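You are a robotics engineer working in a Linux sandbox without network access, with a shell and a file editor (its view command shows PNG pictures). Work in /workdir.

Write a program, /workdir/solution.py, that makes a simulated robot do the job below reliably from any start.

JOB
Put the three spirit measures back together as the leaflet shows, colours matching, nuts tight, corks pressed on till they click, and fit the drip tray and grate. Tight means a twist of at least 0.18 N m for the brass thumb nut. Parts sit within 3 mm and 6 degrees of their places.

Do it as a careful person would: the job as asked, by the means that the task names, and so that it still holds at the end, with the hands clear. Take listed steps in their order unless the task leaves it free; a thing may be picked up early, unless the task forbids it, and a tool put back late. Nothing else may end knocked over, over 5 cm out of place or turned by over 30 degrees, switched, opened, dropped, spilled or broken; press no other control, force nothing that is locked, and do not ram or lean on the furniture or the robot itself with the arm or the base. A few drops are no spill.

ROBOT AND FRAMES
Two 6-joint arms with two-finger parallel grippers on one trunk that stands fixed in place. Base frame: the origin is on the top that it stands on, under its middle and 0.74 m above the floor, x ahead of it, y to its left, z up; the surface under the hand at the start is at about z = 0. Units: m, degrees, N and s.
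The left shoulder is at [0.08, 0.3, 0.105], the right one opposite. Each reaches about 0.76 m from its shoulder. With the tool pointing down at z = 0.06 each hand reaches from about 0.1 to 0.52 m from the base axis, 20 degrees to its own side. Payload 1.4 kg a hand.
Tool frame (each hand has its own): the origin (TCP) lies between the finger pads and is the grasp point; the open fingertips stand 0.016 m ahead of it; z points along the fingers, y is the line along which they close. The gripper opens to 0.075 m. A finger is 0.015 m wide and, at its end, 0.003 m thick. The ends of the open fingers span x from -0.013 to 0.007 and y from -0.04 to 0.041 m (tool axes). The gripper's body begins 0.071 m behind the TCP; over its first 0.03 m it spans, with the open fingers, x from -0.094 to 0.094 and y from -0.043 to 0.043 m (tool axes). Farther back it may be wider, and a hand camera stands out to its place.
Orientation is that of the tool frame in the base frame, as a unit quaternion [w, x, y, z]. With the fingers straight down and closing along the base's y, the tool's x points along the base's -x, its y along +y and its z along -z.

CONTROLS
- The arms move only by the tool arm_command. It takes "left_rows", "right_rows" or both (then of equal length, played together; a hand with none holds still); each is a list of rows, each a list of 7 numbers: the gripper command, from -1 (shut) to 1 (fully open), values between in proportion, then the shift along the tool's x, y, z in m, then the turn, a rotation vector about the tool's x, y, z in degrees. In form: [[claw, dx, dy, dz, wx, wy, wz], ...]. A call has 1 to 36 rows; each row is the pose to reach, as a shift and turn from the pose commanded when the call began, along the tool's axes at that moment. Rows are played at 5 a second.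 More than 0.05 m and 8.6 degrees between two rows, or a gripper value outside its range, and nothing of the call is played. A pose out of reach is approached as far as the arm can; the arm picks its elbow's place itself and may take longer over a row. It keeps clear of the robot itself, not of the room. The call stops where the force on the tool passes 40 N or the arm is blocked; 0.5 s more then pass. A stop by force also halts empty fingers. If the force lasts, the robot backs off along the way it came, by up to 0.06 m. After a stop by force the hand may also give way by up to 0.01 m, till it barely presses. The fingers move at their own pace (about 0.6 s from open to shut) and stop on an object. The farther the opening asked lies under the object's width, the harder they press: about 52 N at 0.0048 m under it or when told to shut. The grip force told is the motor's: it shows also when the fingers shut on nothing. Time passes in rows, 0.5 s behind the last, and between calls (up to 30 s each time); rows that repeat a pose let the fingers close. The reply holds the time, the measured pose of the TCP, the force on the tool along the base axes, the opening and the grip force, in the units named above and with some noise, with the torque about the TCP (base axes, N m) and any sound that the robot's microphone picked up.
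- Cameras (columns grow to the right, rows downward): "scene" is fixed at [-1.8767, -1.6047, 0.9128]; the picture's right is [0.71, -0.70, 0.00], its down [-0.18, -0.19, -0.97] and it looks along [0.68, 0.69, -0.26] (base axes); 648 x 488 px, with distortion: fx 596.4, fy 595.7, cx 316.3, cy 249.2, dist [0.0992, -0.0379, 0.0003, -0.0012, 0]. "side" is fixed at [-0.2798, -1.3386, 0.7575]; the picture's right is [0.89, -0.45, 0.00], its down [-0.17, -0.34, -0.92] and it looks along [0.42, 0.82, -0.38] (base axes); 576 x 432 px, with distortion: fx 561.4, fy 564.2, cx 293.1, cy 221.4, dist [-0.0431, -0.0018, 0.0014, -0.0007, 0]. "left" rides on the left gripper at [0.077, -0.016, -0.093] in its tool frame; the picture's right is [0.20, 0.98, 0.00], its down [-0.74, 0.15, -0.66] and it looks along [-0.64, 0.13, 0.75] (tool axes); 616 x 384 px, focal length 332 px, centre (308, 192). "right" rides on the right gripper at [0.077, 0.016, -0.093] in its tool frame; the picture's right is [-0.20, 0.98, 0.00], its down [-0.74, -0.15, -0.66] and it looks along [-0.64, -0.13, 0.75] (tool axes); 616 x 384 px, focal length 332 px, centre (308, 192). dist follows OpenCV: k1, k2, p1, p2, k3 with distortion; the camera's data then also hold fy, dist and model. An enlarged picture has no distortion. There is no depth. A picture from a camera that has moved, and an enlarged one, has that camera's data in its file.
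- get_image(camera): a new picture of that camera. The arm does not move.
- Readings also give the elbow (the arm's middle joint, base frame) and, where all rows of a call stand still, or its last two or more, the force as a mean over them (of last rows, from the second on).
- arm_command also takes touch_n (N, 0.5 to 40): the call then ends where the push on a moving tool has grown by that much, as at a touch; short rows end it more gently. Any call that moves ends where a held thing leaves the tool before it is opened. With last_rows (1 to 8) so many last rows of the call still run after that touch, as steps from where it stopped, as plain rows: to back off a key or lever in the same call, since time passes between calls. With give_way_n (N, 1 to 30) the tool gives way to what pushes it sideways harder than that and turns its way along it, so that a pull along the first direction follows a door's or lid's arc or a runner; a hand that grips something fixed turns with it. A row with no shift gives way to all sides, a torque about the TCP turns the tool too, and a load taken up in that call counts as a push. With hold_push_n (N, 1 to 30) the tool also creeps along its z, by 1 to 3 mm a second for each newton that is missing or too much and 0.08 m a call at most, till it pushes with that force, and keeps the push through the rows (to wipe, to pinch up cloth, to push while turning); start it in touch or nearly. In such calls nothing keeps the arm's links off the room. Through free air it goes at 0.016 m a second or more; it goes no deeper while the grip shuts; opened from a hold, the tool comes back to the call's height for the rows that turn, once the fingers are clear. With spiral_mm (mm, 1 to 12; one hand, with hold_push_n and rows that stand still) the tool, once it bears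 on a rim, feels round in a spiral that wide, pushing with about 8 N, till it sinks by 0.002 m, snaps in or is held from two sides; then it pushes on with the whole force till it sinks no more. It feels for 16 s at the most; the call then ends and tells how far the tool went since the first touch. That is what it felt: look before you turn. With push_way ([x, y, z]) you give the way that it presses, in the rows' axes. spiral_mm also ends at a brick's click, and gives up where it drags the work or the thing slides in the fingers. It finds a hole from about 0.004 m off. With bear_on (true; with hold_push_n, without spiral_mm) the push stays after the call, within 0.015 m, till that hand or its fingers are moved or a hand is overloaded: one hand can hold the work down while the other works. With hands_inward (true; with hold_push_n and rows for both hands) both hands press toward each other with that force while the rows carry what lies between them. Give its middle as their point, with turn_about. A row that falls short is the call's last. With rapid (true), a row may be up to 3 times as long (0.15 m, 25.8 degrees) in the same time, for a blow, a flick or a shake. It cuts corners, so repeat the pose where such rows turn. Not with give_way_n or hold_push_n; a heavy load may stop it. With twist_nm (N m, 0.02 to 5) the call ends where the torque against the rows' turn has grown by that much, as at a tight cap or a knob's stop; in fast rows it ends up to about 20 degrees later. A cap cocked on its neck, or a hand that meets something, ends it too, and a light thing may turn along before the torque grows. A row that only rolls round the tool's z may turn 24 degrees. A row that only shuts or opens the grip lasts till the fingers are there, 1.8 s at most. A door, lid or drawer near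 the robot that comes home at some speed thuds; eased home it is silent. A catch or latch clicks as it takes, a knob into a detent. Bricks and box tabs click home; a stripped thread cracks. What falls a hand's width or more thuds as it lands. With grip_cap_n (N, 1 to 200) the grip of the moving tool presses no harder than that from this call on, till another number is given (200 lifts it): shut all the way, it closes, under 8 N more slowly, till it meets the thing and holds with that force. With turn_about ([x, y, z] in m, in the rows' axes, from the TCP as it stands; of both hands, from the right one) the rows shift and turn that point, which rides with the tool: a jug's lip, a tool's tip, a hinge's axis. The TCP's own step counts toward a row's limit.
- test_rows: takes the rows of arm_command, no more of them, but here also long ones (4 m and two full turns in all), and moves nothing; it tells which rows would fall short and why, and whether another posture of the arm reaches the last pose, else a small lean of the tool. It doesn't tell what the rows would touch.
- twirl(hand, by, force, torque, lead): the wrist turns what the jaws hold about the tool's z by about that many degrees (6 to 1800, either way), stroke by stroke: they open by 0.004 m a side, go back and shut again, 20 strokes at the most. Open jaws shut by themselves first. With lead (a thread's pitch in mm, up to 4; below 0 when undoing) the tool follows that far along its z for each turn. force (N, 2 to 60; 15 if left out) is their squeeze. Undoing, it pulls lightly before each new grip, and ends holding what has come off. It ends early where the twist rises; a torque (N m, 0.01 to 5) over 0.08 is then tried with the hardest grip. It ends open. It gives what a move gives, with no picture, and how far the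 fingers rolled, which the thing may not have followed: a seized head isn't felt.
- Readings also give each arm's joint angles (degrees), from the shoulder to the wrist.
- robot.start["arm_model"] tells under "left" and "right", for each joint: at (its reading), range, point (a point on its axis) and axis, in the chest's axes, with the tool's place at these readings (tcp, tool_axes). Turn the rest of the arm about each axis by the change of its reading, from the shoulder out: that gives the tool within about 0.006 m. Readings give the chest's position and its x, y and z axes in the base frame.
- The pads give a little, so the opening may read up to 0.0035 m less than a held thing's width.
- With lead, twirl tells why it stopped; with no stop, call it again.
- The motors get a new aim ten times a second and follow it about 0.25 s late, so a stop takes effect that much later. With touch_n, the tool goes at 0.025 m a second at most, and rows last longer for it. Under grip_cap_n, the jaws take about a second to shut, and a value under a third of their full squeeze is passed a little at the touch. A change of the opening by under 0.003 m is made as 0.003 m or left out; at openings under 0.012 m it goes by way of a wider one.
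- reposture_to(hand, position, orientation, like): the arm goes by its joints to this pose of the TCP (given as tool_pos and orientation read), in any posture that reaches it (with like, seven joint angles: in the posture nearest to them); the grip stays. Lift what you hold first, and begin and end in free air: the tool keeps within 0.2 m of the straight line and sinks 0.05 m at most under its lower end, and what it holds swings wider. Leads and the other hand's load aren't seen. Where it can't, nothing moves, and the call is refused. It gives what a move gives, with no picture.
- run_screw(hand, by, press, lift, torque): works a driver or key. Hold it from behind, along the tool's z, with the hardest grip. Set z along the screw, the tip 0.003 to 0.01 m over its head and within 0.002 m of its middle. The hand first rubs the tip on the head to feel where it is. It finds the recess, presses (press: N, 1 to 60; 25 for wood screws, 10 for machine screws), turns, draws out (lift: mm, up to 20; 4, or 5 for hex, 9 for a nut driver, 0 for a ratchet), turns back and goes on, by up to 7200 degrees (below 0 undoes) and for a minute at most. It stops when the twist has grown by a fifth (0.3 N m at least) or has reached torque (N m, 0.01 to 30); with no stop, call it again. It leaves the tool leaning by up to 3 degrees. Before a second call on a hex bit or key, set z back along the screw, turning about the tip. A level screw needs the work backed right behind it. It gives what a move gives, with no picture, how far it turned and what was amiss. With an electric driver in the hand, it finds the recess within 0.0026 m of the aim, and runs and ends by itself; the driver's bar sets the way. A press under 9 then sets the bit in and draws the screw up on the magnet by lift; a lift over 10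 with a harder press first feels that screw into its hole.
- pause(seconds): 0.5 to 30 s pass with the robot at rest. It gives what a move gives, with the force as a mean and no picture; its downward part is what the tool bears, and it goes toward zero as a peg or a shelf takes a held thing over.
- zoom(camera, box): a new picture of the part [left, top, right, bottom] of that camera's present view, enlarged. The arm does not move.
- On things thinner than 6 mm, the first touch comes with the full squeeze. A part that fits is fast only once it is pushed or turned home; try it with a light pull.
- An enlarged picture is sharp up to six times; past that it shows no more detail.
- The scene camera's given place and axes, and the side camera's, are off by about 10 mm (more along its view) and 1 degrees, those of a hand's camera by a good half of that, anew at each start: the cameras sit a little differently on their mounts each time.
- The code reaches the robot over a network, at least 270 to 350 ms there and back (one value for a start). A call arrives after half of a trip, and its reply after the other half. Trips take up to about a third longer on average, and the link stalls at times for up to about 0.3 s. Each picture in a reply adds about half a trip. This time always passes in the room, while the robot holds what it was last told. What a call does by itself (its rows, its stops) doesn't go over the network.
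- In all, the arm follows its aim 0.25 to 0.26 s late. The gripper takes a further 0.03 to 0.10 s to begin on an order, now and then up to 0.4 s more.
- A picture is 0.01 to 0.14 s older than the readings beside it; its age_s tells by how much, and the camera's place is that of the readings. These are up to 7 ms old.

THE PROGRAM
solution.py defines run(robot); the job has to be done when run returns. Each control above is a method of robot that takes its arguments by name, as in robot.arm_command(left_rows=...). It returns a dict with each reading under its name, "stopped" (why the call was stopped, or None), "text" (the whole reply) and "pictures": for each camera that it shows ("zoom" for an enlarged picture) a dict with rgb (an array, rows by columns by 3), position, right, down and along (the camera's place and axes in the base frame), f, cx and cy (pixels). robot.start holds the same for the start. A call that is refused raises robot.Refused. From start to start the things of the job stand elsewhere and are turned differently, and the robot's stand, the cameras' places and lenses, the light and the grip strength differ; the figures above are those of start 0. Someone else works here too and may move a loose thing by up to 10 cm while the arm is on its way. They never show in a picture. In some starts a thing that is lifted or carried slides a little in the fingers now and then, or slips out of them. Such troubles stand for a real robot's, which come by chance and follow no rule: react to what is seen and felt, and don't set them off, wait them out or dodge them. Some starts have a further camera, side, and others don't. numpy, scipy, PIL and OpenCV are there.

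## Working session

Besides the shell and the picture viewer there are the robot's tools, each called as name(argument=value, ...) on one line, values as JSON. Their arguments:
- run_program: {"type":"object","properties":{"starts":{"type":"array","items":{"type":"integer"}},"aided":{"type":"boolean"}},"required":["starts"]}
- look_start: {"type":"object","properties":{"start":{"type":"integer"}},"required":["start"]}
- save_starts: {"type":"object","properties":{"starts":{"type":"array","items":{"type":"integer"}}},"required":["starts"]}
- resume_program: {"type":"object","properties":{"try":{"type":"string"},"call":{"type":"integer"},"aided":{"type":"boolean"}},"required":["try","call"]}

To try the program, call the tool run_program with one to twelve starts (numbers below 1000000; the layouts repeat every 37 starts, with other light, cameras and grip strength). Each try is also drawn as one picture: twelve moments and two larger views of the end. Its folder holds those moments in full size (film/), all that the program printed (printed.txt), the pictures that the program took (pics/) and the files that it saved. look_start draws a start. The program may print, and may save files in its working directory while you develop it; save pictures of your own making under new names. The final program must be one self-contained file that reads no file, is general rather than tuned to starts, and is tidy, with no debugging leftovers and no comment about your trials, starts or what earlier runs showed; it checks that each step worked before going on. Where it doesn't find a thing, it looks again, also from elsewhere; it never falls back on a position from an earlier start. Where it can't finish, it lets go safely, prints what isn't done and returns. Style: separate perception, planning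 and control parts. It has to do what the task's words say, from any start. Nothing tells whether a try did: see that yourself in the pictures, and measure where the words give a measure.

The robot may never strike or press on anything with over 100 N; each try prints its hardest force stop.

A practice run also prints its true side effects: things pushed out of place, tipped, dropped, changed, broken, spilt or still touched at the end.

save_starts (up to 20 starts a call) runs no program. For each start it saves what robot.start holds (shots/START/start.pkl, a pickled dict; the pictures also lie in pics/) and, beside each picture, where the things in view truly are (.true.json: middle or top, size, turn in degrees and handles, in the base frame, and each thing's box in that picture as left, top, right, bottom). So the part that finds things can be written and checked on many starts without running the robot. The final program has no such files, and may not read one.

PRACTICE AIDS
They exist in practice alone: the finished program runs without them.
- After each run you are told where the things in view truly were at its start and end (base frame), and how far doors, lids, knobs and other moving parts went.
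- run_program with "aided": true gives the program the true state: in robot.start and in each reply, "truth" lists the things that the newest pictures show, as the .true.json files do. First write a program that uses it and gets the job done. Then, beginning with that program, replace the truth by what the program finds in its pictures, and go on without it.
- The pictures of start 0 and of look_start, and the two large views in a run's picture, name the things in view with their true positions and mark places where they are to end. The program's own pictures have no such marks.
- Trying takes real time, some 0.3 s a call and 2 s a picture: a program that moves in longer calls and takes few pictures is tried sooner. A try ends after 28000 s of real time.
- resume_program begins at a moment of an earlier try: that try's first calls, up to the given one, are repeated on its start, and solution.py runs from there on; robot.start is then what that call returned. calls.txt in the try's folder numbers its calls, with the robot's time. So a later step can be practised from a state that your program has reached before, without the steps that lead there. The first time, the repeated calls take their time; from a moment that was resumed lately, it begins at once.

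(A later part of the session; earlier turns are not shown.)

```bash
cd /workdir; cat src/calib.py src/find.py
```

```text
# ---------------------------------------------------------------- perception: where the hands truly are

def gravity_torques(hand, q):
    """Roughly what the arm's weight puts on each joint (N m)."""
    (shoulder, elbow, wrist, swing, tcp), axes = arm_frames(hand, q)
    masses = [((shoulder + elbow) / 2, 1.3), ((elbow + wrist) / 2, 1.3), (swing + axes[3] @ (0, 0, 0.04), 0.4),
              (tcp + axes[4] @ (-0.04, 0, -0.115), 0.9)]
    pitch = axes[0][:, 1]
    joints = [(shoulder, pitch, 0), (elbow, pitch, 1), (wrist, pitch, 2), (swing, axes[3][:, 2], 3),
              (swing, axes[4][:, 2], 3)]
    return np.array([0.0] + [9.81 * np.cross(UP, sum(m * (c - place) for c, m in masses[first:])) @ axis
                             for place, axis, first in joints])


class Calibration:
    """A Kalman filter for the station's place and for how the links stray from the joint readings.

    Each joint has an offset, a give under gravity, a play, and a part that holds for the present posture only."""

    LOCAL = np.radians([0.2, 0.25, 0.25, 0.35, 0.35, 0.35])
    SPREAD = np.r_[np.radians([1, 1, 1, 2.5, 2.5, 2.5, 0, 0.15, 0.15, 0.7, 0.7, 0.7, 0, 0, 0, 0.3, 0.3, 0.3]), LOCAL]
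    FIT_NOISE = np.diag([0.00015] * 3 + [0.001] * 3) ** 2

    def __init__(self):
        size = len(self.SPREAD)
        self.slots = {hand: 3 + size * i + np.arange(size) for i, hand in enumerate(HANDS)}
        self.state = np.zeros(3 + 2 * size)
        self.covariance = np.diag(np.r_[0.02, 0.02, 0.06, self.SPREAD, self.SPREAD] ** 2)
        self.mounts = {hand: nominal_mount(hand) for hand in HANDS}

    @property
    def station(self):
        return Pose((*self.state[:2], 0), about(2, self.state[2]))

    def place_station(self, pose):
        self.state[:3] = (*pose.p[:2], heading_of(pose.R[:, 0]))

    @staticmethod
    def terms(hand, q):
        load = gravity_torques(hand, q)
        return np.hstack([np.eye(6), np.diag(load), np.diag(np.tanh(load / 0.1)), np.eye(6)])

    def stray(self, hand, q):
        return self.terms(hand, q) @ self.state[self.slots[hand]]

    def tool(self, hand, reading):
        return forward(hand, reading + self.stray(hand, reading))

    def camera(self, hand, reading):
        return self.tool(hand, reading) @ self.mounts[hand]

    def moved(self, hand, distance):
        """The farther the hand has gone, the less of the last posture's own error is left."""
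        local, kept = self.slots[hand][-6:], np.exp(-distance / 0.25)
        self.state[local] *= kept
        self.covariance[local] *= kept
        self.covariance[:, local] *= kept
        self.covariance[local, local] += (1 - kept ** 2) * self.LOCAL ** 2

    def apparent_shift(self, hand, reading, pivot):
        """How each entry of the state shifts and turns the station about the pivot, as this camera sees it."""
        effect = np.zeros((6, len(self.state)))
        effect[0, 0] = effect[1, 1] = effect[5, 2] = 1
        effect[:3, 2] = np.cross(UP, pivot - self.station.p)
        joints = jacobian(hand, reading)
        joints[:3] += np.cross(joints[3:].T, pivot - forward(hand, reading).p).T
        effect[:, self.slots[hand]] = -joints @ self.terms(hand, reading)
        return effect

    def spread(self, hand, reading, pivot):
        effect = self.apparent_shift(hand, reading, pivot)
        return effect @ self.covariance @ effect.T + self.FIT_NOISE

    def learn(self, hand, reading, fit):
        """Takes in a fit of the station that was made with this filter's station as guess and its spread."""
        spread = self.spread(hand, reading, fit.pivot)
        gain = self.covariance @ self.apparent_shift(hand, reading, fit.pivot).T @ np.linalg.inv(spread)
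        self.state += gain @ fit.pose.offset_from(self.station, fit.pivot)
        self.covariance -= gain @ (spread - np.linalg.inv(np.linalg.inv(spread) + fit.information)) @ gain.T


def fit_mount(hand, pictures):
    """Where the camera sits on the hand, from pictures of the open fingers that are set in the tool frame."""
    mount, shape = nominal_mount(hand), fingers_shape(FULL_OPENING)
    spread = [0.005] * 3 + [0.004] * 3
    fits = [fit_shape(pictures, shape, Pose(), spread, mount.p, reach=0.014, starts=[Pose(mount.R[:, 2] * depth)], blur=0.001)
            for depth in (-0.008, -0.004, 0.0, 0.004, 0.008)]
    best = max(fits, key=lambda fit: fit.support)
    return best.pose.inv() @ mount if best.support > 0.55 else None


# ---------------------------------------------------------------- perception: finding things on the table
# A tint is log(red / green) and log(blue / green); pictures carry it as the difference from the table's.

GREY = np.array([0.17, 0.11])
HUES = {'red': (-19, 15), 'orange': (-49, -19), 'tan': (-67, -49), 'yellow': (-105, -67),
        'green': (-165, -125), 'blue': (105, 155)}
BAND_TINTS = {'red': unit([1.1, 0.0]), 'green': unit([-0.56, -0.42]), 'yellow': unit([0.37, -0.97])}
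OPAQUE = [RING, FLOAT, NUT, CORK, *HEADS.values()]
RESTING = np.array([0.01, 0.01, 0.004, 0.015, 0.015, 0.25])      # how far a part may lie from where it was spotted


def tint_of(rgb):
    tone = np.log(cv2.GaussianBlur(np.asarray(rgb, np.float32), (0, 0), 1.0) + 5)
    return tone[..., 0:3:2] - tone[..., 1:2]


def table_tint(rgb):
    """The commonest greenish tint of a picture."""
    tints, middle = tint_of(rgb).reshape(-1, 2), np.array([-0.14, -0.12], np.float32)
    for radius in (0.12, 0.09, 0.06):
        middle = np.median(tints[np.linalg.norm(tints - middle, axis=1) < radius], axis=0)
    return middle


def bare_mask(picture):
    return (np.linalg.norm(picture.tint, axis=2) < 0.085) & (picture.blocked == 0)


def has_colour(tints, colour):
    red, blue = np.moveaxis(tints - GREY, -1, 0)
    hue, (low, high) = np.degrees(np.arctan2(blue, red)), HUES[colour]
    return (hue > low) & (hue <= high) & (np.hypot(red, blue) > (0.33 if colour == 'green' else 0.2))


def disc(radius):
    return cv2.getStructuringElement(cv2.MORPH_ELLIPSE, (2 * radius + 1, 2 * radius + 1))


class Part:
    """A part as it was seen; the larger 'trust', the better the sighting; 'sure' after a close look."""

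    def __init__(self, kind, pose, trust=1.0):
        self.kind, self.pose, self.trust, self.sure = kind, pose, trust, False

    @property
    def middle(self):
        return self.pose @ self.kind.middle

    @property
    def upright(self):
        return abs(self.pose.R[2, 2]) > 0.7

    def at_rest(self):
        """The same part in the nearest way of resting on a level top."""
        rest = max(self.kind.rests, key=lambda rest: -abs(rest.R[2, 2] - self.pose.R[2, 2]))
        if self.kind.round:
            yaw = 0.0 if self.upright else heading_of(self.pose.R[:, 2])
        else:
            yaw = heading_of(self.pose.R[:, 0])
        R = about(2, yaw) @ rest.R
        return Part(self.kind, Pose(self.middle - R @ self.kind.middle, R), self.trust)


def relatives(kind):
    """The kinds that this one may be mistaken for from afar."""
    if kind in TUBES.values():
        return list(TUBES.values())
    return [other for other in OPAQUE + [TRAY, GRATE] if other.colour == kind.colour]


def within_reach(point):
    return 0.06 < min(np.linalg.norm((point - base)[:2]) for base in ARM_BASE.values()) < 0.72


def turned_about(pose, pivot, degrees):
    return [pose.nudged(np.r_[0, 0, 0, 0, 0, np.radians(turn)], pivot) for turn in degrees]


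def resting(rest, point, yaw=0.0):
    return Pose((point[0], point[1], 0), about(2, yaw)) @ rest


def resting_at(picture, pixel, kind, rest, yaw=0.0):
    """The pose of a part on the table whose middle shows at that pixel."""
    return resting(rest, picture.on_level(pixel, (rest @ kind.middle)[2]), yaw)


def ways_to_rest(kind, step=np.pi / 6):
    """Each rest with the yaws that look different."""
    lying = [(rest, np.arange(0, 2 * np.pi, step) if abs(rest.R[2, 2]) < 0.5 else [0.0]) for rest in kind.rests]
    return [(rest, yaw) for rest, yaws in lying for yaw in yaws]


def tints_at(picture, points):
    """The tints at those of the points that show."""
    pixels = picture.project(points)
    return picture.sample(picture.tint, pixels[None])[0][picture.shows(pixels)]


def band_share(picture, kind, pose):
    """From 0 to 1: how clearly the near side of a tube shows bands of its colour in their places."""
    around = heading_of(pose.inv() @ picture.camera.p) + np.linspace(-1.0, 1.0, 11)
    ring = np.c_[np.cos(around), np.sin(around), 0 * around] * kind.half_size[0]
    shares = []
    for z in (np.mean(BAND), kind.height - np.mean(BAND)):
        band, below, above = (tints_at(picture, pose @ (ring + (z + dz) * UP)) for dz in (0, -0.008, 0.008))
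        if min(len(band), len(below), len(above)) > 2:
            contrast = np.median(band, axis=0) - np.median(np.vstack([below, above]), axis=0)
            shares.append(np.clip((3 * contrast @ BAND_TINTS[kind.colour] - 2 * np.linalg.norm(contrast)) / 0.06, 0, 1))
    return np.mean(shares) if shares else 0.0


def colour_share(picture, kind, pose):
    """From 0 to 1: how much of an opaque part shows its colour."""
    tints = tints_at(picture, pose @ (kind.middle + (kind.hull - kind.middle) * (0.8, 0.8, 0.5)))
    return min(1.0, has_colour(tints, kind.colour).mean() / 0.6) if len(tints) else 0.0


def outline_mask(picture, kind, pose, grow=0.0):
    """The pixels that a part covers, when it is grown on all sides."""
    pixels = picture.project(pose @ (kind.hull + grow * unit(kind.hull - kind.middle) + grow * np.sign(kind.hull) * (not kind.round)))
    mask = np.zeros_like(picture.blocked)
    cv2.fillConvexPoly(mask, cv2.convexHull(pixels.clip(-2e4, 2e4).round().astype(np.int32)), 1)
    return (mask > 0) & (picture.blocked == 0)


def lies_free(picture, kind, pose):
    """From 0 to 1: whether there is table round the part, and whether that shows through it if it is a tube."""
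    inside, off_table = outline_mask(picture, kind, pose), np.linalg.norm(picture.tint, axis=2)
    rim = outline_mask(picture, kind, pose, 0.012) & ~outline_mask(picture, kind, pose, 0.004)
    if not inside.any() or not rim.any():
        return 0.0
    clear = np.mean(off_table[inside] < 0.1)
    return np.clip(min(np.mean(off_table[rim] < 0.085) - 0.5, clear - 0.2 if kind in TUBES.values() else 0.7 - clear) / 0.3, 0, 1)


def likeness(picture, kind, fit):
    """From 0 to 1: how well the fitted part agrees with the picture in edges and in colour."""
    if fit.count < 12 or kind.colour is None:
        return fit.support * (fit.count >= 12)
    return fit.support * (0.5 + 0.5 * (band_share if kind in TUBES.values() else colour_share)(picture, kind, fit.pose))


def fit_part(picture, kind, pose, reach, spread=RESTING, turns=(0,)):
    middle = pose @ kind.middle
    fit = fit_shape([picture], kind.shape, pose, spread, middle, reach, turned_about(pose, middle, turns), blur=0.0012)
    return Part(kind, fit.pose, likeness(picture, kind, fit))


def identify(picture, part):
    """The kind and pose that explain a close picture of a spotted part best."""
    def attempts(kind, rest):
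        if not kind.round:
            return [fit_part(picture, kind, part.pose, 0.025, turns=range(-6, 7, 2))]
        lying = abs(rest.R[2, 2]) < 0.5
        return [fit_part(picture, kind, resting(rest, part.middle, yaw), 0.025, turns=range(-40, 41, 10) if lying else (0,))
                for yaw in np.arange(4 if lying else 1) * np.pi / 2]

    options = [option for kind in relatives(part.kind) for option in attempts(kind, kind.rests[kind is CORK])]
    if max(option.trust for option in options) < 0.72:
        options += [option for kind in relatives(part.kind) for rest in kind.rests if rest is not kind.rests[kind is CORK]
                    for option in attempts(kind, rest)]
    return max(options, key=lambda option: option.trust).at_rest()


def opaque_parts(picture):
    """The coloured parts that lie free in the picture, told apart by hue and outline."""
    bare, found = bare_mask(picture), []
    for colour in HUES:
        mask = cv2.morphologyEx(has_colour(picture.tint, colour).astype(np.uint8), cv2.MORPH_OPEN, disc(1))
        for contour in cv2.findContours(mask, cv2.RETR_EXTERNAL, cv2.CHAIN_APPROX_NONE)[0]:
            outline = cv2.convexHull(contour)[:, 0].astype(np.float32)
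            moments = cv2.moments(outline)
            if moments['m00'] < 40:
                continue
            pixel = np.array([moments['m10'], moments['m01']]) / moments['m00']
            outward = unit(contour[:, 0] - pixel)
            around = contour[:, 0] + 5 * outward
            if picture.ray(pixel)[2] > -0.3 or picture.shows(around).mean() < 0.8:
                continue
            if picture.sample(bare.astype(np.uint8), around[None]).mean() < 0.4:
                continue
            options = []
            for kind in (kind for kind in OPAQUE if kind.colour == colour):
                for rest, yaw in ways_to_rest(kind):
                    pose = resting_at(picture, pixel, kind, rest, yaw)
                    model = cv2.convexHull(picture.project(pose @ kind.hull).astype(np.float32))
                    shared = cv2.intersectConvexConvex(outline, model)[0]
                    overlap = shared / (moments['m00'] + cv2.contourArea(model) - shared)
                    usual = rest is kind.rests[kind is CORK]
                    options.append(Part(kind, pose, overlap - 0.08 * (not usual)))
            found.append(max(options, key=lambda part: part.trust))
    return [part for part in found if part.trust > 0.62 and within_reach(part.middle)]


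def tube_parts(picture):
    """The tubes in the picture: fine lines on the table that fit a tube's outline and bands."""
    detail = np.linalg.norm(cv2.GaussianBlur(picture.tone, (0, 0), 0.6) - cv2.GaussianBlur(picture.tone, (0, 0), 2.5), axis=2)
    solid = ((np.linalg.norm(picture.tint, axis=2) > 0.1) | (picture.blocked > 0)).astype(np.uint8)
    free = cv2.dilate(cv2.morphologyEx(solid, cv2.MORPH_OPEN, disc(4)), disc(5)) == 0
    if not free.any():
        return []
    size = 0.012 * picture.f / picture.camera.p[2]
    lines = cv2.GaussianBlur(np.minimum(detail - np.median(detail[free]), 0.04) * free, (0, 0), size)
    v, u = np.nonzero((lines == cv2.dilate(lines, disc(int(size)))) & (lines > 0.004))
    found = []
    for pixel in np.c_[u, v][np.argsort(-lines[v, u])][:8]:
        if picture.ray(pixel)[2] < -0.4 and within_reach(picture.on_level(pixel, 0.03)):
            options = [fit_part(picture, kind, resting_at(picture, pixel, kind, Pose()), 0.025) for kind in TUBES.values()]
            found.append(max(options, key=lambda part: part.trust))
            found[-1].trust *= lies_free(picture, found[-1].kind, found[-1].pose)
    return [part for part in found if part.trust > 0.2]


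class Ground:
    """The table from above, put together from pictures: where it was seen bare, and where only covered."""

    def __init__(self, pictures, frame, low, high, step):
        self.frame, self.low, self.step = frame, np.array(low), step
        x, y = np.meshgrid(np.arange(low[0], high[0], step), np.arange(low[1], high[1], step), indexing='ij')
        self.points = frame @ np.stack([x, y, 0 * x], axis=-1)
        self.bare, self.grey, self.seen = np.zeros((3,) + x.shape, bool)
        for picture in pictures:
            pixels = picture.project(self.points)
            shown, tint = picture.shows(pixels), picture.sample(picture.tint, pixels)
            self.seen |= shown
            self.bare |= shown & (np.linalg.norm(tint, axis=2) < 0.085)
            self.grey |= shown & (np.linalg.norm(tint - GREY, axis=2) < 0.14)
        self.grey &= ~self.bare

    def cells(self, points):
        index = np.round(((self.frame.inv() @ points)[..., :2] - self.low) / self.step).astype(int)
        return tuple(np.moveaxis(np.clip(index, 0, np.subtract(self.bare.shape, 1)), -1, 0))

    def near(self, point, radius):
        return np.linalg.norm(self.points[..., :2] - point[:2], axis=2) < radius

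    def slabs(self, half_size, count):
        """The likeliest poses of a grey rectangle that has bare table round it, the best first."""
        margin = int((np.hypot(*half_size) + 0.03) / self.step)
        x, y = np.mgrid[-margin:margin + 1, -margin:margin + 1] * self.step
        grey, bare = self.grey.astype(np.float32), self.bare.astype(np.float32)
        yaws, scores = np.radians(np.arange(0, 180, 4)), []
        for yaw in yaws:
            out = np.maximum(np.abs(x * np.cos(yaw) + y * np.sin(yaw)) - half_size[0],
                             np.abs(y * np.cos(yaw) - x * np.sin(yaw)) - half_size[1])
            inside, rim = ((mask / mask.sum()).astype(np.float32) for mask in (out < -0.006, (out > 0.004) & (out < 0.022)))
            scores.append(np.minimum(cv2.filter2D(grey - bare, -1, inside), cv2.filter2D(bare - grey, -1, rim) + 0.15))
        best, poses = np.max(scores, axis=0), []
        for base in ARM_BASE.values():
            best[self.near(base, 0.09)] = -1
        while len(poses) < count and best.max() > 0.3:
            cell = np.unravel_index(best.argmax(), best.shape)
            poses.append(Pose(self.points[cell], about(2, yaws[np.argmax([score[cell] for score in scores])])))
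            best[self.near(self.points[cell], 0.1)] = -1
        return poses


def clearest(pictures, points, count):
    """The pictures that show the points best."""
    def merit(picture):
        return picture.shows(picture.project(points)).mean() - 0.5 * np.linalg.norm(picture.camera.p - points.mean(0))
    return sorted(pictures, key=merit, reverse=True)[:count]


def ground_of(pictures):
    return Ground(pictures, Pose(), (-0.3, -0.85), (0.85, 0.85), 0.005)


def find_station(pictures):
    """How well the station fits one hand's pictures, and its pose in them."""
    middle, half = np.add(PLATE_LOW, PLATE_HIGH) / 2 * (1, 1, 0), np.subtract(PLATE_HIGH, PLATE_LOW)[:2] / 2
    shape, found = base_shape(), [(0.0, None)]
    for slab in ground_of(pictures).slabs(half, 2):
        for pose in turned_about(slab @ Pose(-middle), slab.p, (0, 180)):
            for picture in clearest(pictures, pose @ shape.rows[::20, :3], 2):
                fit = fit_shape([picture], shape, pose, [0.03, 0.03, 0.02, 0.06, 0.06, 0.3], reach=0.04, blur=0.006,
                                starts=turned_about(pose, slab.p, range(-20, 21, 4)))
                found.append((fit.support * min(1, fit.count / 400), fit.pose))
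    return max(found, key=lambda pair: pair[0])


def long_parts(pictures):
    """The tray and the grate, as far as the pictures show them."""
    found = []
    for slab in ground_of(pictures).slabs((0.025, 0.108), 4):
        for picture in clearest(pictures, slab @ (TRAY.cells * (1.3, 1.1, 1)), 2):
            part = max((fit_part(picture, kind, slab, 0.02, turns=range(-8, 9, 2)) for kind in (TRAY, GRATE)),
                       key=lambda part: part.trust)
            shown = picture.shows(picture.project(part.pose @ part.kind.cells)).mean()
            part.trust *= shown * lies_free(picture, part.kind, part.pose)
            found.append(part)
    return [part for part in found if part.trust > 0.45]


class Room:
    """What stands on and behind the table besides the job's things, as a field of distances.

    Whatever hides the table is taken to rise steeply from its front edge; behind the table stands the wall."""

    STEP, STEEPNESS, LOW_THING = 0.01, 3.3, 0.03

    def __init__(self, pictures, station, parts):
        self.ground = ground = Ground(pictures, station, (-0.9, -1.1), (0.7, 1.2), self.STEP)
        covers = [part.pose @ part.kind.cells for part in parts]
        covers.append(station @ np.mgrid[-0.1:0.09:0.02, -0.14:0.15:0.02, 0:1].reshape(3, -1).T)
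        known = np.zeros_like(ground.bare)
        known[ground.cells(np.vstack(covers))] = True
        clear = ndimage.binary_opening(ground.bare, disc(1)) | ndimage.binary_dilation(known, disc(3))
        for point in (np.zeros(3), *ARM_BASE.values()):
            clear |= ground.near(point, 0.13)
        row = np.arange(len(clear))[:, None]
        last_clear = np.maximum.accumulate(np.where(clear, row, -1), axis=0)
        height = np.where(last_clear < 0, 0, (row - last_clear) * self.STEP * self.STEEPNESS)
        self.height = np.maximum(ndimage.grey_opening(height, size=(1, 6)), height.clip(None, self.LOW_THING))
        back = last_clear[-1]
        self.height[int(np.median(back[back > np.percentile(back, 90) - 8])):] = 1
        free = (np.arange(70) + 0.5) * self.STEP > self.height[..., None]
        self.field = ((ndimage.distance_transform_edt(free) - 0.7) * self.STEP).astype(np.float32)

    def distance(self, points):
        cells = (self.ground.frame.inv() @ points - (*self.ground.low, self.STEP / 2)) / self.STEP
        return ndimage.map_coordinates(self.field, cells.T, order=1, mode='nearest')
```

```bash
cd /workdir; cat src/scene.py src/plan.py src/arm.py
```

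```text
# ---------------------------------------------------------------- perception: what is where

def goal_of(kind, colour=None):
    """Where a part belongs, in the station's frame."""
    if not kind.round:
        return Pose((TRAY_X, 0, PLATE_HIGH[2] + TRAY_FLOOR * (kind is GRATE)))
    stack = [RING, TUBES[colour], HEADS[colour], NUT, CORK]
    feet = BEAM_HIGH[2] + np.cumsum([0, RING.height, TUBES[colour].height - SPIGOT, HEADS[colour].height, NUT.height])
    return Pose((0, ROD_Y[colour], SEAT_TOP if kind is FLOAT else feet[stack.index(kind)]))


class Scene:
    """The station with what is fitted to it, the loose parts and the room."""

    def __init__(self):
        self.calibration = Calibration()
        self.fitted = []                # kind, colour of its rod
        self.loose = []
        self.room = None

    @property
    def station(self):
        return self.calibration.station

    def station_shape(self):
        shape = base_shape()
        for kind, colour in self.fitted:
            shape.include(kind.shape, goal_of(kind, colour).p, weight=0.35)
        return shape

    def locate_station(self, pictures, pivot=None):
        """Fits the station to pictures from one posture, learns from that and corrects their cameras."""
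        calibration, hand, reading = self.calibration, pictures[0].hand, pictures[0].reading
        pivot = self.station @ (0, 0, 0.1) if pivot is None else pivot
        spread, shape = calibration.spread(hand, reading, pivot), self.station_shape()
        doubt = np.sqrt(np.diag(spread))
        turns = (0, -3, 3, -6, 6) if doubt[5] > 0.025 else (0,)
        fit = fit_shape(pictures, shape, self.station, spread, pivot, min(0.08, 3 * doubt[:3].max() + 0.002),
                        turned_about(self.station, pivot, turns), np.clip(doubt[:3].max(), 0.0015, 0.006))
        found = fit.support > 0.5 and fit.count > 40
        note('station', hand, 'doubt', doubt[:3] * 1000, 'shift', fit.pose.offset_from(self.station, pivot) * np.repeat((1000, 57.3), 3), round(fit.support, 2), fit.count)
        if found:
            calibration.learn(hand, reading, fit)
            self.correct(pictures)
        return found

    def correct(self, pictures):
        for picture in pictures:
            picture.camera = self.calibration.camera(picture.hand, picture.reading)

    def on_station(self, point):
        local = (self.station.inv() @ point)[:2]
        return (local > PLATE_LOW[:2]).all() and (local < PLATE_HIGH[:2]).all()

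    def without_station(self, picture):
        """A copy of the picture in which the station and the trunk count as hidden."""
        picture = copy.copy(picture)
        picture.blocked = picture.blocked.copy()
        picture.block(self.station @ corners_of(PLATE_LOW, PLATE_HIGH))
        picture.block(self.station @ corners_of(BEAM_LOW, BEAM_HIGH))
        for colour, y in ROD_Y.items():
            picture.block(self.station @ corners_of((-0.005, y - 0.005, 0.07), (0.005, y + 0.005, ROD_TOP[colour])))
        for kind, colour in self.fitted:
            picture.block(self.station @ goal_of(kind, colour) @ kind.hull)
        picture.block(corners_of((-0.035, -0.035, 0), (0.035, 0.035, 0.1)))
        return picture

    def take_in(self, pictures):
        """Brings the list of loose parts up to date with wide pictures."""
        pictures = [self.without_station(picture) for picture in pictures]
        sightings = []
        for picture in pictures:
            self.loose = [part for part in self.loose if not is_gone(picture, part)]
            for part in opaque_parts(picture) + tube_parts(picture):
                part.trust *= min(1.0, 0.4 / np.linalg.norm(part.middle - picture.camera.p))
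                sightings.append(part)
        for hand in {picture.hand for picture in pictures}:
            sightings += long_parts([picture for picture in pictures if picture.hand == hand])
        kept = []
        for part in sorted(sightings, key=lambda part: -part.trust):
            if not self.on_station(part.middle) and not any(overlap(part, other) for other in kept):
                kept.append(part.at_rest())
        for part in self.loose:
            again = [other for other in kept if overlap(part, other)]
            if part.sure and again and again[0].kind in relatives(part.kind) and part.kind.round:
                part.pose = part.pose.shifted((again[0].middle - part.middle) * (1, 1, 0))
                kept[kept.index(again[0])] = part
            elif not again:
                kept.append(part)
        self.loose = kept

    def obstacles(self, other_hand, its_posture, without=None, bare_rod=None):
        """All that is in an arm's way, but for one loose part or for what is on one rod."""
        obstacles, station = Obstacles(self.room), self.station
        centres, radii = arm_balls(other_hand, its_posture[None], hand_balls(other_hand, FULL_OPENING)[::4])
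        obstacles.balls = np.vstack([obstacles.balls, np.c_[centres[0], radii + 0.02]])
        obstacles.add_post(*ARM_BASE[other_hand][:2], 0.05, 0.15)
        if self.room is None:
            return obstacles
        obstacles.add_box(station, np.subtract(PLATE_LOW, (0, 0, 0.01)), (*PLATE_HIGH[:2], RIB_TOP))
        obstacles.add_box(station, (*BEAM_LOW[:2], 0), BEAM_HIGH)
        for colour, y in ROD_Y.items():
            obstacles.add_box(station, (-0.052, y - 0.004, 0.044), (0, y + 0.004, 0.064))
            obstacles.add_post(*(station @ (0, y, 0))[:2], 0.004 * (colour != bare_rod), ROD_TOP[colour])
            obstacles.add_post(*(station @ (0, y, 0))[:2], SEAT_RADIUS * (colour != bare_rod), SEAT_TOP)
        fitted = [Part(kind, station @ goal_of(kind, colour)) for kind, colour in self.fitted
                  if bare_rod is None or colour != bare_rod]
        for part in fitted + [part for part in self.loose if part is not without]:
            kind = part.kind
            if kind.round and part.upright:
                obstacles.add_post(*part.middle[:2], kind.half_size[0], part.middle[2] + kind.height / 2)
            else:
                obstacles.add_box(part.pose, (*-kind.half_size, 0), (*kind.half_size, kind.height))
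        return obstacles


def overlap(one, other):
    """Whether two sightings claim the same place."""
    a, b = ((part.pose @ part.kind.cells)[:, :2] for part in (one, other))
    if one.kind.round and other.kind.round:
        return np.linalg.norm((one.middle - other.middle)[:2]) < 0.03
    return np.linalg.norm(a[:, None] - b, axis=2).min() < 0.008


def is_gone(picture, part):
    """Whether the picture shows bare table where an opaque part was."""
    shown = picture.shows(picture.project(part.pose @ part.kind.hull)).mean()
    if part.kind in TUBES.values() or shown < (1 if part.kind.round else 0.5):
        return False
    return bare_mask(picture)[outline_mask(picture, part.kind, part.pose, 0.004)].mean() > 0.95


# ---------------------------------------------------------------- planning: grasps and views

FINGER_ROOM, STAND_OFF, LIFT = 0.016, 0.055, 0.05
LEAST_GAP, RELAY_COST = 0.0025, 2.5
SLIDES_DOWN = (RING, FLOAT)     # are let go on the rod as low as the hand can follow


def backed(tool, distance):
    return tool @ Pose((0, 0, -distance))


def strain(hand, stages, obstacles, opening):
    """For arrays of tool poses, one array for each stage of a move: how cramped the move is (inf if impossible)."""
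    postures = [inverse(hand, stage.p, stage.R) for stage in stages]
    room = np.min([np.fmin(joint_room(q), np.degrees(q[..., 2]) + 72) for q in postures], axis=0)
    level = (np.abs(stages[0].R[..., 2, 1]) < 0.05)
    gap, balls = np.where((room > 2) & level, 1.0, 0.0), hand_balls(hand, opening)
    for q in postures:
        live = gap > LEAST_GAP
        if live.any():
            gap[live] = np.minimum(gap[live], obstacles.clearance(hand, q[live], balls, 0.02))
    return np.where(gap > LEAST_GAP, (0.008 / gap.clip(1e-3)) ** 2 + (7 / room.clip(1)) ** 2, np.inf)


def tools_for(kind, pose, grasps):
    """The tool poses for all of a part's symmetries (rows) and the grasps (columns)."""
    return (pose @ kind.symmetries)[:, None] @ grasps


def table_strain(hand, kind, pose, grasps, obstacles):
    """For taking a part from the table or setting it down there."""
    tools = tools_for(kind, pose, grasps)
    cost = strain(hand, [tools, backed(tools, STAND_OFF), tools.raised(LIFT)], obstacles, kind.width + FINGER_ROOM)
    lowest = np.minimum(*((tools @ Pose(corner)).p[..., 2] for corner in FINGER_TIP)) - (pose @ kind.hull)[:, 2].min()
    return np.where(lowest > 0.0005, cost, np.inf)


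def way_in(kind, colour):
    """Offsets from its place (station axes) along which a part is brought there."""
    if not kind.round:
        over = 0.011 if kind is TRAY else 0.0195
        return np.array([(-0.016, 0, 0.07), (-0.016, 0, over), (0, 0, over), (0, 0, 0)])
    top = ROD_TOP[colour] - goal_of(kind, colour).p[2]
    return np.array([(0, 0, top + 0.014), (0, 0, max(0.0, top - 0.06) if kind in SLIDES_DOWN else 0)])


def fitting_strain(hand, kind, colour, grasps, station, obstacles):
    """For bringing a part to its place and leaving it there."""
    tools = tools_for(kind, station @ goal_of(kind, colour), grasps)
    stages = [tools.shifted(station.R @ offset) for offset in way_in(kind, colour)[::-1]]
    return strain(hand, stages + [backed(stages[0], 0.04)], obstacles, kind.width + (0.01 if kind.round else 0.006))


def dislike(kind):
    """For each grasp, how far its lean is from the one that serves that kind best."""
    best = 0 if not kind.round else np.radians(75 if kind is CORK else 25)
    grasps = kind.grasps.R
    lean = np.arctan2(-grasps[:, 2, 0], -grasps[:, 2, 2])
    return 0.6 * (1 - np.exp(-(wrap(lean - best) / 0.4) ** 2))


class Move:
    """One pick: the hand, the tool in the part's frame, and where the part is set down if not in its place."""

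    def __init__(self, cost, hand, grasp, relay=None):
        self.cost, self.hand, self.grasp, self.relay = cost, hand, grasp, relay


def best_move(hand, kind, taking, leaving, relay=None, extra=0.0):
    total = taking.min(0) + leaving.min(0) + dislike(kind)
    grasp = total.argmin()
    return Move(total[grasp] + extra, hand, kind.symmetries[taking[:, grasp].argmin()] @ kind.grasps[grasp], relay)


def free_spots(scene, kind, obstacles, count=8):
    """Places between the arms where there is bare table with room round it."""
    points = np.mgrid[0.12:0.52:0.02, -0.34:0.35:0.02, 0.02:0.03].reshape(3, -1).T
    ground = scene.room.ground
    room = obstacles.distance(points * (1, 1, 0.3)).clip(None, 0.08) - kind.half_size.min()
    merit = room - 0.12 * np.linalg.norm((points[:, :2] - (0.3, 0)) * (0.6, 1), axis=1)
    merit[(room < 0.02) | ~ndimage.binary_closing(ground.bare, disc(3))[ground.cells(points)]] = -np.inf
    spots = []
    while len(spots) < count and np.isfinite(merit.max()):
        spots.append(points[merit.argmax()])
        merit[np.linalg.norm(points - spots[-1], axis=1) < 0.06] = -np.inf
    return spots


def plan_move(scene, part, colour, obstacles_for):
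    """The best next pick toward fitting a part: straight to its place, or to where it can be taken anew."""
    kind, grasps = part.kind, part.kind.grasps
    table = {hand: obstacles_for(hand, without=part) for hand in HANDS}
    taking = {hand: table_strain(hand, kind, part.pose, grasps, table[hand]) for hand in HANDS}
    fitting = {hand: fitting_strain(hand, kind, colour, grasps, scene.station, obstacles_for(hand, part, colour))
               for hand in HANDS}
    moves = [best_move(hand, kind, taking[hand], fitting[hand]) for hand in HANDS]
    able = [hand for hand in HANDS if np.isfinite(taking[hand]).any()]
    if able and min(move.cost for move in moves) > RELAY_COST + 1:
        ways = ways_to_rest(kind) if kind.round else [(Pose(), yaw) for yaw in np.arange(6) * np.pi / 6]
        ways = [(rest, yaw) for rest, yaw in ways if kind is CORK or not part.upright or rest is kind.rests[0]
                or part.pose.R[2, 2] < 0]
        for spot, (rest, yaw) in itertools.product(free_spots(scene, kind, table[able[0]]), ways):
            pose = resting(rest, spot, yaw)
            if table[able[0]].distance(pose @ kind.hull + 0.005 * UP).min() < 0.012:
                continue
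            there = {hand: table_strain(hand, kind, pose, grasps, table[hand]) for hand in HANDS}
            onward = min(best_move(hand, kind, there[hand], fitting[hand]).cost for hand in HANDS)
            onward = min(onward, 30 + 10 * np.linalg.norm(spot - scene.station.p))
            moves += [best_move(hand, kind, taking[hand], there[hand], pose, onward + RELAY_COST) for hand in able]
    best = min(moves, key=lambda move: move.cost)
    return best if np.isfinite(best.cost) else None


def view_posture(hand, point, start, obstacles, balls, distance=0.27, elevation=60, azimuth=None, seed=0):
    """A posture from which the camera has the point in free view, just clear of the fingertips, and its cost."""
    random, count, mount = np.random.default_rng(seed), 2500, nominal_mount(hand)
    around = random.uniform(-np.pi, np.pi, count) if azimuth is None else azimuth + random.normal(size=count) * 0.25
    up = np.radians(elevation + 12 * random.normal(size=count)).clip(0.3, 1.5)
    scale = np.exp(0.15 * random.normal(size=count))
    eyes = point + (distance * scale)[:, None] * np.c_[np.cos(around) * np.cos(up), np.sin(around) * np.cos(up), np.sin(up)]
    R = (about(2, around) @ about(1, -np.pi / 2 - up) @ about(2, random.uniform(-np.pi, np.pi, count))
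         @ turn_between(unit([0, -0.18, 1]), UP) @ mount.R.T)
    q = inverse(hand, eyes - R @ mount.p, R)
    cost = ((up - np.radians(elevation)) / 0.3) ** 2 + (np.log(scale) / 0.2) ** 2 + 2 * travel(start, q)
    if azimuth is not None:
        cost += (wrap(around - azimuth) / 0.3) ** 2
    order = np.argsort(np.where((joint_room(q) > 5) & (q[:, 2] > -1.1), cost, np.inf))[:200]
    order = order[(joint_room(q[order]) > 5) & (obstacles.clearance(hand, q[order], balls) > 0.035)]
    if not len(order):
        return None, np.inf
    rays = point + unit(eyes[order] - point)[:, None] * np.arange(0.06, distance - 0.03, 0.015)[:, None]
    cost = cost[order] + 6 * (1 - obstacles.distance(rays).min(1) / 0.025).clip(0, 1.5)
    return q[order[cost.argmin()]], cost.min()


# ---------------------------------------------------------------- control: one arm

class Trouble(Exception):
    """A step that did not go as it should."""


ROW_TIME, ROW_SHIFT, ROW_TURN = 0.2, 0.044, np.radians(7.8)
DEAD_BAND = np.radians([0.25, 0.45, 0.45, 0.38, 0.27, 0.25])       # how far friction holds each joint back


def rows_along(hand, corners, pace=1.0):
    """Postures, one for each row, along a joint path; they start and end gently."""
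    fine = np.vstack([np.linspace(a, b, 25)[:-1] for a, b in zip(corners, corners[1:])] + [corners[-1]])
    places, axes = arm_frames(hand, fine)
    turns = np.linalg.norm(turn_of(axes[-1][1:] @ axes[-1][:-1].swapaxes(1, 2)), axis=1)
    shifts = np.linalg.norm(np.diff(places[-1], axis=0), axis=1)
    joints = np.abs(np.diff(fine, axis=0)).max(1)
    done = np.r_[0, np.cumsum(np.max([shifts / ROW_SHIFT, turns / ROW_TURN, joints / 0.2], axis=0) / pace + 1e-9)]
    count = int(done[-1] + 1.4) + 1
    steps = np.minimum(1, np.minimum(0.55 * np.arange(1, count + 1), 0.4 * np.arange(count, 0, -1)))
    return np.array([np.interp(np.cumsum(steps) / steps.sum() * done[-1], done, column) for column in fine.T]).T


class Arm:
    """An arm with its gripper and camera. Poses and postures are true ones, unless they are called readings."""

    def __init__(self, robot, hand, calibration):
        self.robot, self.hand, self.calibration = robot, hand, calibration
        self.opening, self.held = FULL_OPENING, None      # the held part's pose is in the tool frame
        self.reply = robot.start
        self.commanded = self.read_pose()
        self.table_tint = table_tint(robot.start['pictures'][hand]['rgb'])

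    def read_pose(self):
        w, x, y, z = self.reply[self.hand + '_orientation']
        return Pose(self.reply[self.hand + '_tool_pos'], Rotation.from_quat([x, y, z, w]).as_matrix())

    @property
    def reading(self):
        """The joint readings, refined by the tool's place, which is read more finely."""
        yaw, shoulder, _, elbow, pitch, swing, roll = np.radians(self.reply[self.hand + '_joint angles'])
        side = side_of(self.hand)
        q = np.array([side * yaw, shoulder, elbow - np.pi / 2, pitch, side * (np.pi / 2 - swing), side * roll])
        return q + np.linalg.pinv(jacobian(self.hand, q)[:3], 0.05) @ (self.read_pose().p - forward(self.hand, q).p)

    @property
    def posture(self):
        return self.reading + self.calibration.stray(self.hand, self.reading)

    @property
    def pose(self):
        return forward(self.hand, self.posture)

    @property
    def gap(self):
        return self.reply[self.hand + '_finger_gap']

    @property
    def balls(self):
        load = self.held and np.insert(self.held.pose @ self.held.kind.cells, 3, self.held.kind.cell_radius, axis=1)
        return hand_balls(self.hand, max(self.gap, self.opening), load)

    def reading_for(self, posture):
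        return np.clip(posture - self.calibration.stray(self.hand, posture), JOINT_LOW, JOINT_HIGH)

    def posture_for(self, pose):
        posture = inverse(self.hand, pose.p, pose.R)
        if joint_room(posture) < -1:
            raise Trouble('the pose is out of reach')
        return posture

    def call(self, name, **arguments):
        before = self.reading
        self.reply = getattr(self.robot, name)(**arguments)
        self.calibration.moved(self.hand, travel(before, self.reading))
        return self.reply

    def fix_command(self):
        """Makes the commanded pose a known one. Only for free air."""
        self.commanded = self.read_pose()
        self.call('reposture_to', hand=self.hand, position=self.reply[self.hand + '_tool_pos'],
                  orientation=self.reply[self.hand + '_orientation'], like=self.reply[self.hand + '_joint angles'])

    def play(self, poses, openings=None, **options):
        """Commands the poses, given as readings, row by row. Returns why it was stopped, or None."""
        openings = np.broadcast_to(self.opening if openings is None else openings, len(poses))
        for first in range(0, len(poses), 36):
            batch = [self.commanded.inv() @ pose for pose in poses[first:first + 36]]
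            rows = [[2 * opening / FULL_OPENING - 1, *pose.p, *np.degrees(turn_of(pose.R))]
                    for pose, opening in zip(batch, openings[first:])]
            reply = self.call('arm_command', **{self.hand + '_rows': np.array(rows).tolist()}, **options)
            self.commanded, self.opening = poses[first + len(batch) - 1], openings[first + len(batch) - 1]
            why = reply['stopped'] or ('out of reach' if 'out of reach' in reply['text'] else None)
            if why:
                self.commanded = self.read_pose()
                return why
        return None

    def follow(self, corners, pace=1.0):
        start = inverse(self.hand, self.commanded.p, self.commanded.R)
        start = start if joint_room(start) > -1 else self.reading
        corners = np.array([start] + [self.reading_for(q) for q in corners[1:]])
        why = self.play([forward(self.hand, q) for q in rows_along(self.hand, corners, pace)])
        if why:
            raise Trouble(f'the {self.hand} arm was held up: {why}')

    def go(self, posture, obstacles, opening=None):
        if opening is not None and abs(opening - self.opening) > 0.002:
            self.set_opening(opening)
        path = plan_path(self.hand, self.posture, posture, obstacles, self.balls)
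        if path is None:
            raise Trouble(f'the {self.hand} arm has no free way')
        self.follow(path)

    def trace(self, poses, **options):
        """Passes through the poses, one a row, with each joint commanded ahead by its friction."""
        postures = np.array([self.reading] + [self.reading_for(self.posture_for(pose)) for pose in poses])
        ahead = np.nan_to_num(inverse(self.hand, self.commanded.p, self.commanded.R) - postures[0])
        lead = np.clip(ahead, -DEAD_BAND, DEAD_BAND)
        bias, commands = np.clip(ahead - lead, -DEAD_BAND, DEAD_BAND), []
        for before, q in zip(postures, postures[1:]):
            lead = np.clip(lead + 4 * (q - before), -DEAD_BAND, DEAD_BAND)
            commands.append(forward(self.hand, np.clip(q + lead + bias, JOINT_LOW, JOINT_HIGH)))
        return self.play(commands, **options)

    def slide(self, goal, speed=0.06, **options):
        start = self.pose
        way = goal.offset_from(start, start.p)
        count = int(max(np.linalg.norm(way[:3]) / (speed * ROW_TIME), np.linalg.norm(way[3:]) / 0.08)) + 1
        shares = np.arange(1, count + 1) / count
        return self.trace([start.toward(goal, share) for share in np.r_[shares[:-1], 1 - 0.25 / count, 1]], **options)

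    def lower(self, goal):
        self.slide(goal, 0.02)

    def settle(self, goal, tolerance=0.0007, tries=5):
        """Nudges the command until the tool rests at the goal; height counts half."""
        for _ in range(tries):
            miss = goal.offset_from(self.pose, self.pose.p)
            if np.linalg.norm(miss * (1, 1, 0.5, 0.03, 0.03, 0.03)) < tolerance:
                break
            self.play([self.commanded.nudged(0.85 * miss, self.commanded.p)])

    def set_opening(self, opening, **options):
        self.opening = float(np.clip(opening, 0, FULL_OPENING))
        self.play([self.commanded], **options)

    def picture(self, point=None, span=0.06):
        """A new picture; with a point, an enlarged one that shows 'span' metres from top to bottom around it."""
        if point is None:
            data = self.robot.get_image(camera=self.hand)['pictures'][self.hand]
        else:
            lens = self.robot.start['pictures'][self.hand]
            size = np.array(lens['rgb'].shape[1::-1])
            local = self.calibration.camera(self.hand, self.reading).inv() @ point
            half = size / 2 * np.clip(span * lens['f'] / local[2] / size[1], 1 / 6, 1)
            middle = np.clip((lens['cx'], lens['cy']) + lens['f'] * local[:2] / local[2], half, size - half)
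            box = np.r_[middle - half, middle + half].round().astype(int).tolist()
            data = self.robot.zoom(camera=self.hand, box=box)['pictures']['zoom']
        return self.framed(data)

    def framed(self, data):
        """The picture with its camera's true pose, and with the hand marked as hiding what lies behind it."""
        picture = Picture(data, self.calibration.mounts[self.hand])
        picture.hand, picture.reading, picture.tint = self.hand, self.reading, tint_of(picture.rgb) - self.table_tint
        for hull in FINGER_HULLS:
            for side in (1, -1):
                picture.block((hull + (0, self.gap / 2, 0)) * (1, side, 1), 0.0005)
        picture.block(PALM_HULL)
        picture.camera = self.calibration.camera(self.hand, self.reading)
        return picture
```

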